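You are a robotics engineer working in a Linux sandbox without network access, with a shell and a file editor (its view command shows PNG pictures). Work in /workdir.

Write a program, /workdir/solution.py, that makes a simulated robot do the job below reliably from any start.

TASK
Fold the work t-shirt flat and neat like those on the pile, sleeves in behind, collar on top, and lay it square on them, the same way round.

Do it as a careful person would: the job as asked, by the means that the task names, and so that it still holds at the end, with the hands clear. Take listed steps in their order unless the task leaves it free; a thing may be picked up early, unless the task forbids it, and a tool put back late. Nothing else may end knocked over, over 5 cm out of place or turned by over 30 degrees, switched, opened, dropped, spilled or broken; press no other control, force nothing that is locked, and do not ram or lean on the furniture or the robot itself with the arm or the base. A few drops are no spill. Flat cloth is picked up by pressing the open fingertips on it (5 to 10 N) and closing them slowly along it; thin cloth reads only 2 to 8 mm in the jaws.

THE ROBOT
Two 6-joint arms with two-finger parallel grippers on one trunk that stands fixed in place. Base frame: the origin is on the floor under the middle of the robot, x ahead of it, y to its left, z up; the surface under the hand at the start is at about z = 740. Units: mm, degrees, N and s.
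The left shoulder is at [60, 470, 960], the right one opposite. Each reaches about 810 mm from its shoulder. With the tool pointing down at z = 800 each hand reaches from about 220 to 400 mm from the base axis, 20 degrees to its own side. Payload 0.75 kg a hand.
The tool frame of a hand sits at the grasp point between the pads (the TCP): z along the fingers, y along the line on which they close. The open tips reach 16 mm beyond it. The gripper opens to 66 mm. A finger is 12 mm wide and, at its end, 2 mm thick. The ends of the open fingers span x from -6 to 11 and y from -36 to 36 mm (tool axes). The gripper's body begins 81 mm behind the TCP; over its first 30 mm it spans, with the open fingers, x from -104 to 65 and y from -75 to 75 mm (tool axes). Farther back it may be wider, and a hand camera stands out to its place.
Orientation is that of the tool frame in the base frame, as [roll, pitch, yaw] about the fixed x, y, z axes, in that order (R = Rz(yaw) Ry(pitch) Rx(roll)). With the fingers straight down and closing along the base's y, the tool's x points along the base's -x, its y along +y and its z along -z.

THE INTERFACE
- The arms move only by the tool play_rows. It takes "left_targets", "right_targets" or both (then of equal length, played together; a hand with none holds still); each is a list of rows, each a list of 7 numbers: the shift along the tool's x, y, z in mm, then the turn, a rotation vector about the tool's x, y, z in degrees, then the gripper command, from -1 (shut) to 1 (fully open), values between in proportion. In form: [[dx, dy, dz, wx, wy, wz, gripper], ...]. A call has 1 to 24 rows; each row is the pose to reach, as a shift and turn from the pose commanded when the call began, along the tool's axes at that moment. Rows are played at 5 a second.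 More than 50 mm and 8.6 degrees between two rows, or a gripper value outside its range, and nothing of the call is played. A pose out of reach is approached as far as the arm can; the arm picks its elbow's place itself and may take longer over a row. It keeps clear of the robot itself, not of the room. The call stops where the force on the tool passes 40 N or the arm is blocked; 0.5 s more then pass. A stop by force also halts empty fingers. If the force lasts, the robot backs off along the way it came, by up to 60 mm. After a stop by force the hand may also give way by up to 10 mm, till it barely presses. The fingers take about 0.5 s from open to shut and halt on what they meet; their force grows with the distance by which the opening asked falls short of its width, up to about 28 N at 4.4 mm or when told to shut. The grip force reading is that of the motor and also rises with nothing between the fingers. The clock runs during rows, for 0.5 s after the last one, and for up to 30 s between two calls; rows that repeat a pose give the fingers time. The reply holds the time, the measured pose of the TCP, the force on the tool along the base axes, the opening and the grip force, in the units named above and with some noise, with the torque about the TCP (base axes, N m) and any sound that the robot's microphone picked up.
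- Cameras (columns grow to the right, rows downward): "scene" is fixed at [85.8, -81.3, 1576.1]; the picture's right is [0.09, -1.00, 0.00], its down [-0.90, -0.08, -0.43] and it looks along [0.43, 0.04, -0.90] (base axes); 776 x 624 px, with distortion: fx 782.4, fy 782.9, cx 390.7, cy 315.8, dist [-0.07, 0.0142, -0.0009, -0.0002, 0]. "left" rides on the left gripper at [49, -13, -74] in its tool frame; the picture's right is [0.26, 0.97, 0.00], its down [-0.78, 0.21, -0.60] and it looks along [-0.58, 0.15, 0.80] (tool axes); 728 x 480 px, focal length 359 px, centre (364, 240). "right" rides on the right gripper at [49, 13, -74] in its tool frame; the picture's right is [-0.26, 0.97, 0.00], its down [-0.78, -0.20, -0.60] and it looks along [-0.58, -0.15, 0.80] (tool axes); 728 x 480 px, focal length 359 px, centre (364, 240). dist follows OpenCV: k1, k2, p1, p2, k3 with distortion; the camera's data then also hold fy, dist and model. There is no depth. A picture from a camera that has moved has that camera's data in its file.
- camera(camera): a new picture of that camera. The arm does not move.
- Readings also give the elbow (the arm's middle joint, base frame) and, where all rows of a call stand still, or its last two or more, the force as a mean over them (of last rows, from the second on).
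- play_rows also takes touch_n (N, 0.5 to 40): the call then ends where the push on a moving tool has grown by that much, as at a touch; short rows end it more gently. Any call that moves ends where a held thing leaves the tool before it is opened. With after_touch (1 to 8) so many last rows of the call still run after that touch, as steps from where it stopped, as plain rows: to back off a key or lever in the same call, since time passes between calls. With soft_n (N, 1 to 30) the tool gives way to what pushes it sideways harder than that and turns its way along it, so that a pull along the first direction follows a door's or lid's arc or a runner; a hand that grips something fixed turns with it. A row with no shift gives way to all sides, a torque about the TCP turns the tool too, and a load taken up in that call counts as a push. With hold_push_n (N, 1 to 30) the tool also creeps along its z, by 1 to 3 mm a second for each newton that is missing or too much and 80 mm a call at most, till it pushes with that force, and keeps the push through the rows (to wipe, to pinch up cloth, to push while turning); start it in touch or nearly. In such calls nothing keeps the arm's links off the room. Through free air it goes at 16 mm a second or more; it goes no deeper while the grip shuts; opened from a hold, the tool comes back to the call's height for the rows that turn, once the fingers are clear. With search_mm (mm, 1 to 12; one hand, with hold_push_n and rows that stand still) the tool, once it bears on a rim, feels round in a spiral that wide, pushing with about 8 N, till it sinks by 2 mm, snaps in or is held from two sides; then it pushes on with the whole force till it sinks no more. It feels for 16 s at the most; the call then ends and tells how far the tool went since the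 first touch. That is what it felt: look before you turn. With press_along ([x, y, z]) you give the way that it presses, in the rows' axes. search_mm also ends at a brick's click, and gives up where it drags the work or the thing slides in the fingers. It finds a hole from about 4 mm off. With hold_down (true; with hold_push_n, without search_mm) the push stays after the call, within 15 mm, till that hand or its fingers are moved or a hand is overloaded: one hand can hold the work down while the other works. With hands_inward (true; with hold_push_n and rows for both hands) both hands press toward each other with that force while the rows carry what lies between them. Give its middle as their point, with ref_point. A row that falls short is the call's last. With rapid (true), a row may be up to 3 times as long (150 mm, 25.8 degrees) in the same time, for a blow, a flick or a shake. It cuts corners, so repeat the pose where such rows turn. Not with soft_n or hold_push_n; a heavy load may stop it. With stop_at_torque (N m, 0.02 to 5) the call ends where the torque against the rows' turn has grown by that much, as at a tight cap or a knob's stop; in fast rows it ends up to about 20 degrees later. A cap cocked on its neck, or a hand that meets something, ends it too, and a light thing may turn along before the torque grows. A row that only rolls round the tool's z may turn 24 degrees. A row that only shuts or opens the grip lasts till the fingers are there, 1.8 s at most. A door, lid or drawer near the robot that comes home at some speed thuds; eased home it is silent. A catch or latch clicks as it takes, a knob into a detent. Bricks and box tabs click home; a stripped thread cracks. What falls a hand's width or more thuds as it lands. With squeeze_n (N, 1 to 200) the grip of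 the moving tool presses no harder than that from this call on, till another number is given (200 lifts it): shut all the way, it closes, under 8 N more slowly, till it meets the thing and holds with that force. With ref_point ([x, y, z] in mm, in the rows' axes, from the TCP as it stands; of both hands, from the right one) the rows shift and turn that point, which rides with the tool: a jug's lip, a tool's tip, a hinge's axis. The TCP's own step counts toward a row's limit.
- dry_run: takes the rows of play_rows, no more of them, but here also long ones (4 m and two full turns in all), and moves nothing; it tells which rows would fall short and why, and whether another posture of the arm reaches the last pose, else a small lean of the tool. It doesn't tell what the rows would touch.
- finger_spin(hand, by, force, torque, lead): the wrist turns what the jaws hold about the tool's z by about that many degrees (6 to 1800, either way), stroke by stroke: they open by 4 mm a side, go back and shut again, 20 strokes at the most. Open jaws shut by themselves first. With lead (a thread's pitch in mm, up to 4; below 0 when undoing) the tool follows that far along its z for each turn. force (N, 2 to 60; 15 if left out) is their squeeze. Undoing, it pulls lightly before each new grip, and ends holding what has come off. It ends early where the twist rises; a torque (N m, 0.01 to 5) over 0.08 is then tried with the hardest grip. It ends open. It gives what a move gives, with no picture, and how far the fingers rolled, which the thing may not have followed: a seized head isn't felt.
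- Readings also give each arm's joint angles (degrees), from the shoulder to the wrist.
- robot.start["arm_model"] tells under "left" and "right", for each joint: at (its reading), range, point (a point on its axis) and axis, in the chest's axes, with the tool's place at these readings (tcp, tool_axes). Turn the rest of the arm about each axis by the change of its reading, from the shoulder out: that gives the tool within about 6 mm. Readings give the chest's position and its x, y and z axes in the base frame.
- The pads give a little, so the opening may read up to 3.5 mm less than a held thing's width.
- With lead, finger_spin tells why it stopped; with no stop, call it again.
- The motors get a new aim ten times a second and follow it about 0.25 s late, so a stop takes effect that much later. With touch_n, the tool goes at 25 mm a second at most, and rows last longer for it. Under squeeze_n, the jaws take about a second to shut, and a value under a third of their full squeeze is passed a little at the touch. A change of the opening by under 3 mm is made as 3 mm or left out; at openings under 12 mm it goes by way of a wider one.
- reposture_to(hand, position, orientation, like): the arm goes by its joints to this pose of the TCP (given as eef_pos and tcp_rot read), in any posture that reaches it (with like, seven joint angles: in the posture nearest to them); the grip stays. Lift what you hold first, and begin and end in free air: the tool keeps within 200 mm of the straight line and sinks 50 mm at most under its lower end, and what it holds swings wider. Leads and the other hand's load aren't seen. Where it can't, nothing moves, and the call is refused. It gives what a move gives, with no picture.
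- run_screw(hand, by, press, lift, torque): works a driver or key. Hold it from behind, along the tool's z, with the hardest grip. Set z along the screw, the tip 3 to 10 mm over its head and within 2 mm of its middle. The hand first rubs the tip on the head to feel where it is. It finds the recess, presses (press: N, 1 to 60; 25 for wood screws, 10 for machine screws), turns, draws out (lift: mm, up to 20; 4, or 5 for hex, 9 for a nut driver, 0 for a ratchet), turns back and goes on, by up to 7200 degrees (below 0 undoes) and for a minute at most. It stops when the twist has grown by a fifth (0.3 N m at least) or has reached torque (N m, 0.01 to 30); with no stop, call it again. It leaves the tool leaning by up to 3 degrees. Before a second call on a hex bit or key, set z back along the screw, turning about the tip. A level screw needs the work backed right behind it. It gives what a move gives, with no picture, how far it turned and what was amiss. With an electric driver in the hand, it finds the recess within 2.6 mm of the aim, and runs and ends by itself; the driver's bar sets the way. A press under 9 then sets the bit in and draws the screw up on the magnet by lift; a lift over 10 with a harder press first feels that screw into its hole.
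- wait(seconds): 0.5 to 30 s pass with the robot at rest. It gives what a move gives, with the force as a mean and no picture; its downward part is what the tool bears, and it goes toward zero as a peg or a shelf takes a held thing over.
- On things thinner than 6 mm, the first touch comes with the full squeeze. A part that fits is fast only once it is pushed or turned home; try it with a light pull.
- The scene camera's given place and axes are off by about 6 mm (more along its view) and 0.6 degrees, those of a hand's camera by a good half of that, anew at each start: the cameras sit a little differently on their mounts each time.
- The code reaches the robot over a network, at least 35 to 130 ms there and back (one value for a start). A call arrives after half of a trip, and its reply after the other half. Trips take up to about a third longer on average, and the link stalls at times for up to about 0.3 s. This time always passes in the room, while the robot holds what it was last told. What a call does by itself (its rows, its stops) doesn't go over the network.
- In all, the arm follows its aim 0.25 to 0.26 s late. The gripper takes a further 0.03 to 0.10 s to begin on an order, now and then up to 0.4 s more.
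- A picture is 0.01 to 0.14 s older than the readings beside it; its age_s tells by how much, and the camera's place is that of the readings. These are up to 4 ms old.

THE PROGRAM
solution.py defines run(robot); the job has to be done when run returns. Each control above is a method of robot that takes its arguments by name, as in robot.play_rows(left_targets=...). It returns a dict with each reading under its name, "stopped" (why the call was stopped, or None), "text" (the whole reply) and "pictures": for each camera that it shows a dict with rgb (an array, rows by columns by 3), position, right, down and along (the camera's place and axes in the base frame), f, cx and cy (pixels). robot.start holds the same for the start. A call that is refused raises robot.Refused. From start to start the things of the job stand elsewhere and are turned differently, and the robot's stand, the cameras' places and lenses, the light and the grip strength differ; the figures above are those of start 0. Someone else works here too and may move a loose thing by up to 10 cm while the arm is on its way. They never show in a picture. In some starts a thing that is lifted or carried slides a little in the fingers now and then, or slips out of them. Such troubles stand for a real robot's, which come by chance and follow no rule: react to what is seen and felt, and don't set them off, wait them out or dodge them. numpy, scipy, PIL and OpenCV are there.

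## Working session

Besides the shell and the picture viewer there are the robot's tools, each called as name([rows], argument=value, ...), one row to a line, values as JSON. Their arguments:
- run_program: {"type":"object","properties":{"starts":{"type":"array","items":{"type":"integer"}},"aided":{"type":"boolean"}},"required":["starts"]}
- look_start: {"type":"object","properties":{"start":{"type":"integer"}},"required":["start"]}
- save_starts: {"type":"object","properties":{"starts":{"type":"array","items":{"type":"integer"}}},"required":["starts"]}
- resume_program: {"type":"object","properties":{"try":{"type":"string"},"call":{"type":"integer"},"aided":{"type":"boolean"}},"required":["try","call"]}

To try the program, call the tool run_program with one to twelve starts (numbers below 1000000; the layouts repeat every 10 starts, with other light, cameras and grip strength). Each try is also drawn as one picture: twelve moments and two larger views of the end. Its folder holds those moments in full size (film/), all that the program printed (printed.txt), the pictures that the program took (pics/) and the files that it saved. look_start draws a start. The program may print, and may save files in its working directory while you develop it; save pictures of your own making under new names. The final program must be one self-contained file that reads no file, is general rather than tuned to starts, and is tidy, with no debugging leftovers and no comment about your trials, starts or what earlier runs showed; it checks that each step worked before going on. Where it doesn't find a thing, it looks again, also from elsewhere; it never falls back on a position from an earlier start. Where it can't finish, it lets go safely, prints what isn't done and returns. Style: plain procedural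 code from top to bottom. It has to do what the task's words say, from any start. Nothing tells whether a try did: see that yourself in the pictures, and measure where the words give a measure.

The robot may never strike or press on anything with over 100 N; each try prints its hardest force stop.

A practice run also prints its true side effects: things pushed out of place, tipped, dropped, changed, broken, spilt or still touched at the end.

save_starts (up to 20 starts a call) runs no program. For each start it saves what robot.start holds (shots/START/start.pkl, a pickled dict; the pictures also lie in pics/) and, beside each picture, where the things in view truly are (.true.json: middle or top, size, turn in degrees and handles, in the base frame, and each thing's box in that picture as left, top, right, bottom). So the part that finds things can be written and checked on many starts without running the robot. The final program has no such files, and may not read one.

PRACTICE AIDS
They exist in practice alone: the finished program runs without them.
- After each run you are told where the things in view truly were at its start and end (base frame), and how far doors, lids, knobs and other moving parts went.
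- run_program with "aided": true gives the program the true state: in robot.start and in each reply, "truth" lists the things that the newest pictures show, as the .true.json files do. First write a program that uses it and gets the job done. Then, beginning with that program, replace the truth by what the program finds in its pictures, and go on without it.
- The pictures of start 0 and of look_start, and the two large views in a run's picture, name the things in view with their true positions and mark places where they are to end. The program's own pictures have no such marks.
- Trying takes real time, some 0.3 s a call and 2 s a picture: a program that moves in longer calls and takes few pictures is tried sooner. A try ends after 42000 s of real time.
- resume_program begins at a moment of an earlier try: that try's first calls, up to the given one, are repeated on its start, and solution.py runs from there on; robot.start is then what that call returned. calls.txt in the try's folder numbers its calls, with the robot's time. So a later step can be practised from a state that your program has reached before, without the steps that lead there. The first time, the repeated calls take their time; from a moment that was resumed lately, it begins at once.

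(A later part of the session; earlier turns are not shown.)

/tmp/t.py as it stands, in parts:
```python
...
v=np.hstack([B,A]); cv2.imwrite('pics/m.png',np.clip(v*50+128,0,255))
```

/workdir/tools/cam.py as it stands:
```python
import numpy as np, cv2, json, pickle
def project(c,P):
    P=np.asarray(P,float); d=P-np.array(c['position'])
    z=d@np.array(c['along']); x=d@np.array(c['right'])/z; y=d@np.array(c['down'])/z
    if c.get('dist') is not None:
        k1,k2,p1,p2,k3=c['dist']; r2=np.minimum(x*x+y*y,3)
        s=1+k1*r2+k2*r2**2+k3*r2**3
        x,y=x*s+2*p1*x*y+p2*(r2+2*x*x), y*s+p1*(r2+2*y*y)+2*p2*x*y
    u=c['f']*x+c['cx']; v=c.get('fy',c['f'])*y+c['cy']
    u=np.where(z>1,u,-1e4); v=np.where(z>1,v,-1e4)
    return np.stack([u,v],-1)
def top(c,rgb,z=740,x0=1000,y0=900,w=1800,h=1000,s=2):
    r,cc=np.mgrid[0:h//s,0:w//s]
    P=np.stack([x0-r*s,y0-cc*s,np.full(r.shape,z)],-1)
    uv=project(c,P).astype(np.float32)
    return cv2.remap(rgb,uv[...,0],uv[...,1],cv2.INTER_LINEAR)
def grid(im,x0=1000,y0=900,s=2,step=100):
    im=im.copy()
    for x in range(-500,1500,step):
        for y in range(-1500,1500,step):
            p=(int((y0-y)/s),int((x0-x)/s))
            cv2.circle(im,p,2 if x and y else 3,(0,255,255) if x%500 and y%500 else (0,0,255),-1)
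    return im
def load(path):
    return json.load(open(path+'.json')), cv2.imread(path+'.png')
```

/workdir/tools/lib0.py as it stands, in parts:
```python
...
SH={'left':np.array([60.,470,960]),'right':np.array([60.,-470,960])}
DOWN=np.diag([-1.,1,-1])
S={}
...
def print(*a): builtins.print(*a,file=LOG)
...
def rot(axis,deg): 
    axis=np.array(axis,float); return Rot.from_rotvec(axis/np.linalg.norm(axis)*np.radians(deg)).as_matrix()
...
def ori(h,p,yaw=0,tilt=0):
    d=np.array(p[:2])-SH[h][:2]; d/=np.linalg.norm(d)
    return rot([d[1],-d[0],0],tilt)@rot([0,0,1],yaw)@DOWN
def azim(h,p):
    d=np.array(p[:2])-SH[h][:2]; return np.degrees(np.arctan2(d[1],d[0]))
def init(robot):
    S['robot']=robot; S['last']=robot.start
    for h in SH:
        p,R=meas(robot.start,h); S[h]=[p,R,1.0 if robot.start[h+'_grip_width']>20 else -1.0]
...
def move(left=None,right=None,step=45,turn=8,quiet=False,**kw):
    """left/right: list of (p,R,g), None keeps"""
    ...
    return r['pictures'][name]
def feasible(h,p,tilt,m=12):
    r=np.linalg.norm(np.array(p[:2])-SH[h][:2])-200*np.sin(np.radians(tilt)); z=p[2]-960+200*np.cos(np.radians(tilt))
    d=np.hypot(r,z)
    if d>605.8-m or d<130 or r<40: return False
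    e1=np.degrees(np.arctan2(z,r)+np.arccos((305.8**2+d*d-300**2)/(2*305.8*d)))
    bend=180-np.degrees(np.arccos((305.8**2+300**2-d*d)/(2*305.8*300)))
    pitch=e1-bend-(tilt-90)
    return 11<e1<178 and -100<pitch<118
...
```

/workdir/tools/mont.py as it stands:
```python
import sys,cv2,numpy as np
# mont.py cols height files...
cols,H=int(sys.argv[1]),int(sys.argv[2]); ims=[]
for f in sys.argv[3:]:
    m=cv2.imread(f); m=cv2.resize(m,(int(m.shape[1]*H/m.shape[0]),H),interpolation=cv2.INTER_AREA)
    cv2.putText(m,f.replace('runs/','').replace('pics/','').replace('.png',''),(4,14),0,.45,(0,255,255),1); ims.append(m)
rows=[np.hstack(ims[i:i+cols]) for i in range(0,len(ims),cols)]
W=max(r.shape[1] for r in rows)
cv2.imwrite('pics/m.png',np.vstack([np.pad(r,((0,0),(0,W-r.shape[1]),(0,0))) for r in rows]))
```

```bash
cd /workdir; cp /tmp/t.py tools/reg_test.py
python3 - <<'E'
s=open('tools/lib0.py').read()
s=s[:s.index("def feasible")]+'''
def joints(h,p,R):
    w=np.array(p)-200*R[:,2]-SH[h]; r=np.hypot(w[0],w[1]); d=np.linalg.norm(w)
    if d>595 or d<150 or r<60 or w[0]<-40: return None
    e1=np.arctan2(w[2],r)+np.arccos((305.8**2+d*d-300**2)/(2*305.8*d))
    if not 11<np.degrees(e1)<170: return None
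    a=np.array([w[0]/r,w[1]/r,0]); f=(w-305.8*(a*np.cos(e1)+[0,0,np.sin(e1)]))/300
    pitch=np.degrees(np.arccos(np.clip(f@R[:,2],-1,1)))
    return pitch if pitch<118 else None
def G(h,p,yaw=None,g=None,pref=0):
    """yaw: heading of the jaws (0 closes along y); None = arm's own plane"""
    p=np.array(p,float); yaw=azim(h,p) if yaw is None else yaw
    for k in range(60):
        for t in sorted(range(-20,130,2),key=lambda t:abs(t-pref)):
            R=ori(h,p,yaw,t)
            if joints(h,p,R) is not None and (t<=44 or p[2]>800+(t-44)*2.5):
                if k: print('clamped',h,np.round(p),k*5)
                return (p,R,g)
        p=p-[5,0,0]
    raise Exception('unreachable')
def pinch_pose(h,xy,yaw):
    p=np.array([xy[0],xy[1],757.]); az=azim(h,p); best=None
    for d in range(-90,91,10):
        y=az+(yaw+d-az+90)%180-90 if abs((yaw+d-az+180)%360-180)>125 else az+(yaw+d-az+180)%360-180
        for t in range(-42,43,3):
            R=rot([0,0,1],y)@rot([0,-1,0],t)@DOWN
            if joints(h,p,R) is not None and joints(h,p+[0,0,50],R) is not None:
                c=abs(d)+abs(t)*.8
                if best is None or c<best[0]: best=(c,R,y,t)
    if best is None: print('UNREACHABLE',h,xy); return rot([0,0,1],az)@rot([0,-1,0],42)@DOWN,az
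    print('pinch',h,np.round(xy),'yaw',round(best[2]),'lean',best[3])
    return best[1],best[2]
def truth(r=None):
    r=r or S['last']
    for t in r['truth']:
        if t['name']=='work t-shirt': return t
def look(name='scene'):
    r=S['robot'].camera(camera=name); t=truth(r)
    if t: print('TRUTH',name,np.array(t['own_corners']).astype(int).tolist(),np.array(t['neck']).astype(int).tolist(),t['lies_open'],t['top_z'],np.array(t['corners']).astype(int)[:,:2].tolist())
    return t
def pos(h): return S[h][0].copy()
def pinch(goals,open_=1,depth=8,floor=741):
    """goals: {hand:(xy,yaw)}"""
    way={}
    for h,(xy,yaw) in goals.items():
        R,y=pinch_pose(h,xy,yaw); S[h+'yaw']=y
        tip=np.array([xy[0],xy[1],floor])-16*R[:,2]; q=lambda z:tip+[0,0,z]
        gs=np.linspace(open_,-1,6)[1:].tolist()+[-1,-1]
        way[h]=[G(h,q(130),y,open_),(q(50),R,None),(q(20),None,None),(q(3),None,None),(q(-depth),None,None),(q(-depth-.3),None,None)]+[(q(-depth-.3*(i%2)),None,g) for i,g in enumerate(gs)]
    return move(**way)
def release(hs,by=(0,0,0),up=120,g=0.3):
    by=np.array(by,float)
    return move(**{h:[(pos(h)+by*.3+[0,0,.5],None,-.3),(pos(h)+by*.6+[0,0,1],None,g),(pos(h)+by+[0,0,10],None,g),G(h,pos(h)+by+[0,0,up],heading(h),1)] for h in hs})
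def heading(h):
    R=S[h][1]; z=R[:,2]; ax=np.cross(z,[0,0,-1]); n=np.linalg.norm(ax)
    if n>1e-6: R=rot(ax,np.degrees(np.arctan2(n,-z[2])))@R
    return np.degrees(np.arctan2(-R[1,0],-R[0,0]))
def overview(h,p,tilt=40,back=True,roll=None):
    roll=roll or (170 if h=='left' else -170); az=azim(h,p)
    move(**{h:[G(h,p,None,1,tilt)]},rapid=True,step=100,turn=16)
    move(**{h:[G(h,p,az+roll,1,tilt),(None,None,None)]},turn=23)
    t=look(h)
    if back: move(**{h:[G(h,p,None,1,tilt)]},turn=23)
    return t
def both(L,R,**k): return move([G('left',*a) for a in L],[G('right',*a) for a in R],**k)
def unit(v): return np.array(v,float)/np.linalg.norm(v)
def ang(v): return np.degrees(np.arctan2(v[1],v[0]))
'''
open('tools/lib1.py','w').write(s)
E
cat > exp.py <<'E'
def run(robot):
    init(robot); print('wall',time.time())
    both([([300,400,1000],)],[([350,-400,1000],)])
    t=look(); c=np.array(t['own_corners'][3])[:2]; d=unit(np.array(t['centre'][:2])-c)
    pinch({'left':(c+15*d,ang(d))})
    a=pos('left')
    move([G('left',p) for p in (a+[0,0,100],[400,60,1100],[400,30,1300],[400,20,1450],[400,40,1380],[400,150,1260],[400,260,1140],[400,370,1020],[400,480,900])])
    t=look(); c=np.array(t['own_corners'][1])[:2]
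    pinch({'right':(c+[0,15],90)})
    a=pos('right')
    both([([400,480,1000],),([260,470,1230],0,None,30),([260,470,1150],0,None,30),([400,470,930],0),([620,470,800],0)],[(a+[0,0,200],),([260,-150,1230],60,None,30),([260,-150,1150],60,None,30),([400,-150,930],60),([620,-150,820],60)])
    release(['right'])
    move(None,[G('right',[350,-400,1000])])
    t=look(); c=np.array(t['own_corners'][2])[:2]; d=unit(np.array(t['centre'][:2])-c)
    pinch({'right':(c+20*d,ang(d))})
    a=pos('right')
    both([([560,450,950],),([400,300,1290],-45,None,40),([230,290,1290],-45,None,40),([235,290,1200],-45,None,30),([380,290,980],-45),([560,290,850],-45),([710,290,800],-45)],
         [(a+[0,0,200],),([400,-270,1290],45,None,40),([230,-285,1290],45,None,40),([235,-285,1200],45,None,30),([380,-285,980],45),([560,-285,850],45),([710,-285,830],45)])
    release(['right'])
    move(None,[G('right',[350,-450,1000])])
    t=look(); c=np.array(t['own_corners'][0])[:2]; d=unit(np.array(t['centre'][:2])-c)
    pinch({'right':(c+25*d,60)})
    a=pos('right'); xf=235; yl,yr=375,-80; ul,ur=305,210
    L=[([700,310,950],-45),([680,370,1200],-70,None,30),([700,yl,1400],-90,None,60)]; R=[(a+[0,0,150],None),([450,-20,1130],70,None,30),([650,yr,1300],90,None,60)]
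    for s,lead in ((-325,0),(-230,20),(-130,40),(-30,50),(60,45),(110,35)):
        L.append(([xf+143-s-lead,yl,752+np.sqrt((ul-s)**2-lead**2)],-90,None,30 if s<-100 else 0)); R.append(([xf+143-s-lead,yr,752+np.sqrt((ur-s)**2-lead**2)],90,None,30 if s<-100 else 0))
    both(L,R); look()
    L=[];R=[]
    for a in (90,60,30,0):
        L.append(([xf+(ul-143)*np.cos(np.radians(a)),yl,772+(ul-143)*.85*np.sin(np.radians(a))],-90)); R.append(([xf+(ur-143)*np.cos(np.radians(a)),yr,772+(ur-143)*.85*np.sin(np.radians(a))],90))
    both(L,R); release(['left','right'],(15,0,0))
    move(None,[G('right',[350,-450,1000])])
    overview('left',[380,230,1320])
    move([G('left',[350,550,1100])]); look()
    print('wall',time.time())
E
cat > tools/fake.py <<'E'
# dry test of a program without the simulator
import pickle,json,sys,numpy as np,os
os.chdir('/tmp'); ns={}; exec(open('/workdir/solution.py').read(),ns)
class R:
    def __init__(s):
        s.start=pickle.load(open('/workdir/shots/6/start.pkl','rb')); s.start['truth']=json.load(open('/workdir/shots/6/pics/000_scene.true.json'))['things']; s.rows=0
    def play_rows(s,left_targets=None,right_targets=None,**k):
        for T in (left_targets,right_targets):
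            if T:
                T=np.array(T); d=np.diff(np.vstack([np.zeros(7),T]),axis=0); m=3 if k.get('rapid') else 1
                assert np.linalg.norm(d[:,:3],axis=1).max()<=50*m, d
                assert np.linalg.norm(d[:,3:5],axis=1).max()<=9.5*m, d
        s.rows+=len(left_targets or right_targets)+2.5; return s.start
    def camera(s,camera): return s.start
r=R(); ns['run'](r); print('time',r.rows/5); os.system('grep -E "clamp|UNREA|pinch" /tmp/log.txt')
E
cat tools/lib1.py exp.py > solution.py; python3 tools/fake.py
```

```text
pinch left [387. 109.] yaw -79 lean 0
pinch right [336.  37.] yaw 90 lean 0
pinch right [415. -79.] yaw 91 lean 0
pinch right [416.  12.] yaw 60 lean 3
clamped right [ 668.  -80. 1287.] 35
time 78.8
```

run_program(starts=[6,13,1,7,9,5], aided=true)

```text
start 6: the program ran to its end; ended at 106 s after 32 calls; force stops 0; side effects: none; picture: runs/007_start6/film.png
truly, at the start (base frame, mm): work t-shirt middle [414.0, -26.0, 782.0], its own corners (two of the hem, then the upper outer ends) [[418.0, 37.0, 742.0], [336.0, 22.0, 741.0], [415.0, -99.0, 741.0], [384.0, 124.0, 741.0]], the middle of its top edge [440.0, -36.0, 746.0], 13% lying open; folded work shirt middle [403.0, -433.0, 769.0], turned -98.0 degrees; folded work shirt middle [407.0, -444.0, 749.0], turned -101.0 degrees
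truly, at the end (base frame, mm): work t-shirt middle [465.0, 198.0, 750.0], its own corners (two of the hem, then the upper outer ends) [[310.0, -100.0, 765.0], [625.0, -107.0, 742.0], [750.0, 303.0, 759.0], [394.0, 377.0, 752.0]], the middle of its top edge [451.0, 260.0, 770.0], 57% lying open; folded work shirt middle [403.0, -433.0, 769.0], turned -98.0 degrees; folded work shirt middle [407.0, -444.0, 749.0], turned -101.0 degrees

start 13: the program ran to its end; ended at 101 s after 32 calls; force stops 0; side effects: none; picture: runs/007_start13/film.png
truly, at the start (base frame, mm): work t-shirt middle [439.0, -140.0, 782.0], its own corners (two of the hem, then the upper outer ends) [[433.0, -77.0, 742.0], [355.0, -103.0, 741.0], [450.0, -211.0, 741.0], [388.0, 5.0, 741.0]], the middle of its top edge [466.0, -146.0, 748.0], 13% lying open
truly, at the end (base frame, mm): work t-shirt middle [470.0, 207.0, 750.0], its own corners (two of the hem, then the upper outer ends) [[300.0, -93.0, 764.0], [625.0, -98.0, 742.0], [772.0, 297.0, 754.0], [382.0, 381.0, 761.0]], the middle of its top edge [468.0, 276.0, 764.0], 58% lying open; folded work shirt middle [491.0, -438.0, 769.0], turned -102.0 degrees; folded work shirt middle [493.0, -444.0, 749.0], turned -105.0 degrees

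start 1: the program ran to its end; ended at 99 s after 32 calls; force stops 0; side effects: none; picture: runs/007_start1/film.png
truly, at the start (base frame, mm): work t-shirt middle [374.0, 172.0, 782.0], its own corners (two of the hem, then the upper outer ends) [[331.0, 218.0, 742.0], [286.0, 149.0, 741.0], [427.0, 123.0, 741.0], [245.0, 254.0, 741.0]], the middle of its top edge [399.0, 183.0, 748.0], 13% lying open; folded work shirt middle [399.0, -268.0, 769.0], turned -80.0 degrees; folded work shirt middle [404.0, -267.0, 749.0], turned -83.0 degrees
truly, at the end (base frame, mm): work t-shirt middle [559.0, 340.0, 760.0], its own corners (two of the hem, then the upper outer ends) [[705.0, 439.0, 753.0], [601.0, 260.0, 742.0], [794.0, 310.0, 745.0], [398.0, 390.0, 762.0]], the middle of its top edge [477.0, 371.0, 742.0], 29% lying open; folded work shirt middle [399.0, -268.0, 769.0], turned -80.0 degrees; folded work shirt middle [404.0, -267.0, 749.0], turned -83.0 degrees

start 7: the program ran to its end; ended at 109 s after 32 calls; force stops 0; side effects: none; picture: runs/007_start7/film.png
truly, at the start (base frame, mm): work t-shirt middle [376.0, 81.0, 782.0], its own corners (two of the hem, then the upper outer ends) [[364.0, 143.0, 742.0], [289.0, 108.0, 741.0], [395.0, 12.0, 741.0], [310.0, 220.0, 741.0]], the middle of its top edge [404.0, 78.0, 748.0], 13% lying open; folded work shirt middle [405.0, -367.0, 769.0], turned -103.0 degrees; folded work shirt middle [407.0, -373.0, 749.0], turned -105.0 degrees
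truly, at the end (base frame, mm): work t-shirt middle [458.0, 170.0, 751.0], its own corners (two of the hem, then the upper outer ends) [[294.0, -82.0, 770.0], [591.0, -135.0, 742.0], [727.0, 225.0, 751.0], [392.0, 380.0, 744.0]], the middle of its top edge [447.0, 285.0, 752.0], 53% lying open; folded work shirt middle [405.0, -367.0, 769.0], turned -103.0 degrees; folded work shirt middle [407.0, -373.0, 749.0], turned -105.0 degrees

start 9: the program ran to its end; ended at 104 s after 32 calls; force stops 0; side effects: none; picture: runs/007_start9/film.png
truly, at the start (base frame, mm): work t-shirt middle [478.0, 14.0, 782.0], its own corners (two of the hem, then the upper outer ends) [[463.0, 75.0, 742.0], [390.0, 38.0, 741.0], [499.0, -55.0, 741.0], [406.0, 150.0, 741.0]], the middle of its top edge [505.0, 12.0, 748.0], 13% lying open; folded work shirt middle [455.0, -424.0, 769.0], turned -100.0 degrees; folded work shirt middle [458.0, -433.0, 749.0], turned -103.0 degrees
truly, at the end (base frame, mm): work t-shirt middle [326.0, 37.0, 755.0], its own corners (two of the hem, then the upper outer ends) [[341.0, -104.0, 759.0], [609.0, -135.0, 744.0], [269.0, -103.0, 741.0], [392.0, 383.0, 749.0]], the middle of its top edge [229.0, 102.0, 742.0], 37% lying open; folded work shirt middle [455.0, -424.0, 769.0], turned -100.0 degrees; folded work shirt middle [458.0, -433.0, 749.0], turned -103.0 degrees

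start 5: the program ran to its end; ended at 104 s after 32 calls; force stops 0; side effects: none; picture: runs/007_start5/film.png
truly, at the start (base frame, mm): work t-shirt middle [418.0, -7.0, 782.0], its own corners (two of the hem, then the upper outer ends) [[408.0, 55.0, 742.0], [332.0, 23.0, 741.0], [435.0, -77.0, 741.0], [355.0, 133.0, 741.0]], the middle of its top edge [445.0, -11.0, 748.0], 13% lying open; folded work shirt middle [385.0, -465.0, 769.0], turned -87.0 degrees; folded work shirt middle [390.0, -471.0, 749.0], turned -90.0 degrees
truly, at the end (base frame, mm): work t-shirt middle [467.0, 188.0, 753.0], its own corners (two of the hem, then the upper outer ends) [[298.0, -90.0, 765.0], [630.0, -107.0, 742.0], [719.0, 231.0, 741.0], [400.0, 389.0, 757.0]], the middle of its top edge [454.0, 315.0, 753.0], 53% lying open; folded work shirt middle [385.0, -465.0, 769.0], turned -87.0 degrees; folded work shirt middle [390.0, -471.0, 749.0], turned -90.0 degrees
```

```bash
cd /workdir; for s in 6 13 1 7 9 5; do echo == $s; grep -E "TRUTH|TEXT|stopp|UNREA" runs/007_start$s/log.txt | sed -E 's/err.*stopped/stopped/; s/\[\[[^]]*\], \[[^]]*\], \[[^]]*\], \[[^]]*\]\]$//' | cut -c1-170 | sed -n '2,20p' | grep -v "TRUTH left"; done; python3 tools/mont.py 6 240 $(for s in 6 13 1 7 9 5; do ls runs/007_start$s/pics/*.png | tail -6; done)
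```

```text
== 6
TRUTH scene [[394, 97, 764], [407, -80, 742], [362, 57, 741], [390, 475, 899]] [349, 188, 775] 0.27 909.0 
TRUTH scene [[405, 42, 756], [639, -145, 774], [263, 43, 741], [604, 464, 792]] [326, 341, 743] 0.6 801.0 
TRUTH scene [[258, 158, 742], [300, -276, 756], [701, -317, 760], [699, 291, 790]] [545, -23, 746] 0.66 803.0 
TRUTH scene [[234, -85, 835], [625, -107, 742], [750, 303, 759], [236, 383, 945]] [452, 262, 769] 0.62 954.0 
TRUTH scene [[310, -100, 765], [625, -107, 742], [750, 303, 759], [394, 377, 752]] [451, 260, 770] 0.57 793.0 
== 13
TRUTH scene [[410, 75, 771], [491, -48, 742], [375, -6, 741], [386, 475, 885]] [416, 175, 771] 0.27 908.0 
TRUTH scene [[347, 65, 760], [622, -146, 749], [248, 47, 741], [599, 466, 779]] [306, 380, 742] 0.52 802.0 
TRUTH scene [[273, 111, 742], [374, -232, 768], [708, -304, 768], [704, 290, 776]] [552, -21, 748] 0.62 806.0 
TRUTH scene [[240, -82, 832], [624, -98, 742], [772, 297, 754], [232, 385, 928]] [470, 278, 764] 0.61 953.0 
TRUTH scene [[300, -93, 764], [625, -98, 742], [772, 297, 754], [382, 381, 761]] [468, 276, 764] 0.58 789.0 
== 1
TRUTH scene [[422, 37, 777], [479, -57, 742], [378, 47, 741], [383, 479, 897]] [403, 177, 761] 0.26 915.0 
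TRUTH scene [[466, 16, 759], [597, -167, 742], [332, 70, 741], [599, 464, 792]] [309, 388, 743] 0.6 810.0 
TRUTH scene [[308, 69, 744], [381, -341, 781], [702, -284, 746], [695, 295, 783]] [529, -13, 746] 0.57 805.0 
TRUTH scene [[704, 439, 753], [600, 260, 742], [794, 311, 745], [240, 397, 932]] [477, 371, 742] 0.28 953.0 
TRUTH scene [[705, 439, 753], [601, 260, 742], [794, 310, 745], [398, 390, 762]] [477, 371, 742] 0.29 808.0 
== 7
TRUTH scene [[391, 128, 754], [340, -39, 742], [427, 90, 741], [388, 479, 894]] [349, 201, 742] 0.27 914.0 
TRUTH scene [[420, 33, 750], [625, -120, 765], [332, 21, 741], [601, 466, 790]] [309, 344, 742] 0.61 809.0 
TRUTH scene [[307, 92, 742], [372, -294, 782], [700, -292, 756], [705, 286, 783]] [544, -22, 746] 0.58 811.0 
TRUTH scene [[241, -78, 834], [591, -135, 742], [727, 225, 751], [241, 393, 936]] [449, 285, 753] 0.57 957.0 
TRUTH scene [[294, -82, 770], [591, -135, 742], [727, 225, 751], [392, 380, 744]] [447, 285, 752] 0.53 788.0 
== 9
TRUTH scene [[379, 25, 777], [433, -106, 742], [410, 36, 741], [389, 473, 889]] [329, 235, 742] 0.26 910.0 
TRUTH scene [[290, 113, 764], [589, -171, 743], [391, 75, 744], [604, 467, 782]] [302, 386, 743] 0.48 803.0 
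TRUTH scene [[623, -210, 762], [485, -332, 784], [711, -230, 750], [706, 289, 778]] [495, 20, 743] 0.38 806.0 
TRUTH scene [[238, -101, 856], [609, -135, 744], [270, -102, 741], [237, 389, 934]] [231, 102, 742] 0.34 955.0 
TRUTH scene [[341, -104, 759], [609, -135, 744], [269, -103, 741], [392, 383, 749]] [229, 102, 742] 0.37 803.0 
== 5
TRUTH scene [[477, 61, 754], [440, -99, 742], [413, 21, 741], [380, 477, 886]] [397, 239, 742] 0.25 913.0 
TRUTH scene [[399, 34, 747], [625, -148, 768], [331, 27, 741], [594, 461, 778]] [312, 356, 742] 0.58 805.0 
TRUTH scene [[293, 101, 742], [361, -317, 742], [722, -296, 745], [700, 290, 774]] [549, -25, 746] 0.62 804.0 
TRUTH scene [[235, -85, 833], [630, -107, 742], [719, 231, 741], [238, 397, 929]] [458, 310, 752] 0.57 953.0 
TRUTH scene [[298, -90, 765], [630, -107, 742], [719, 231, 741], [400, 389, 757]] [454, 315, 753] 0.53 805.0 
```

View /workdir/pics/m.png

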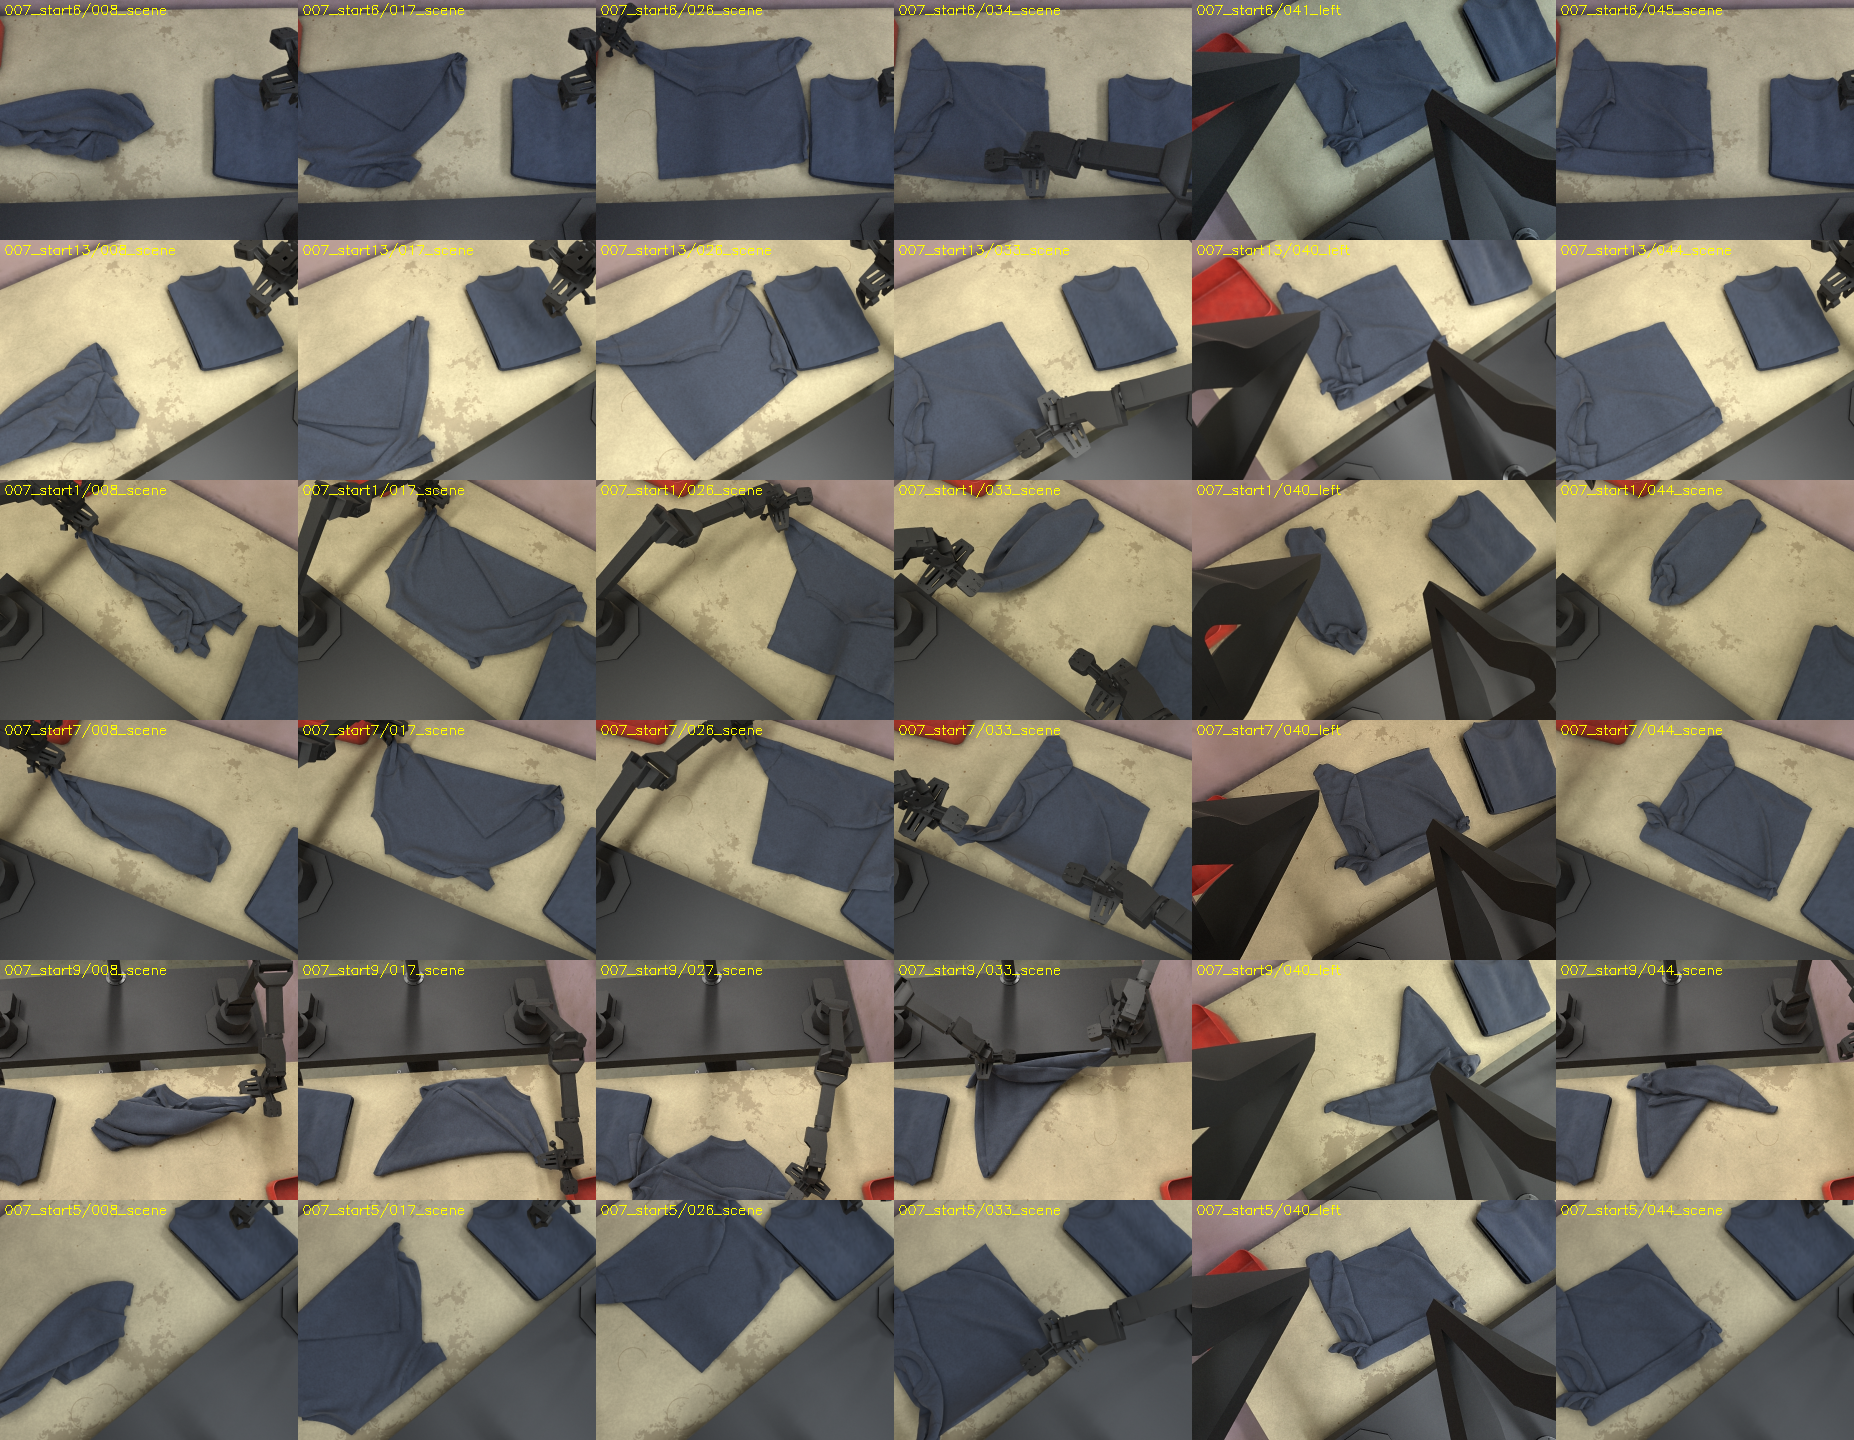

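```bash
cd /workdir
cat > /tmp/t.py <<'E'
import sys; sys.path.insert(0,'tools')
from cam import *
out=[]
for f,y0 in (('runs/007_start1/pics/017_scene',560),('runs/007_start6/pics/026_scene',360),('runs/007_start6/pics/002_scene',-150),('runs/007_start7/pics/017_scene',560)):
    c,im=load(f); z=779 if y0<0 else 744
    t=top(c,im,z=z,x0=780,y0=y0,w=760 if y0>0 else 760,h=640,s=1)
    t=np.clip((t/255.)**.8*380-30,0,255).astype(np.uint8)
    out.append(grid(t,780,y0,1))
cv2.imwrite('pics/m.png',np.vstack([np.hstack(out[:2]),np.hstack(out[2:])]))
E
python3 /tmp/t.py
```

```text
(no output)
```

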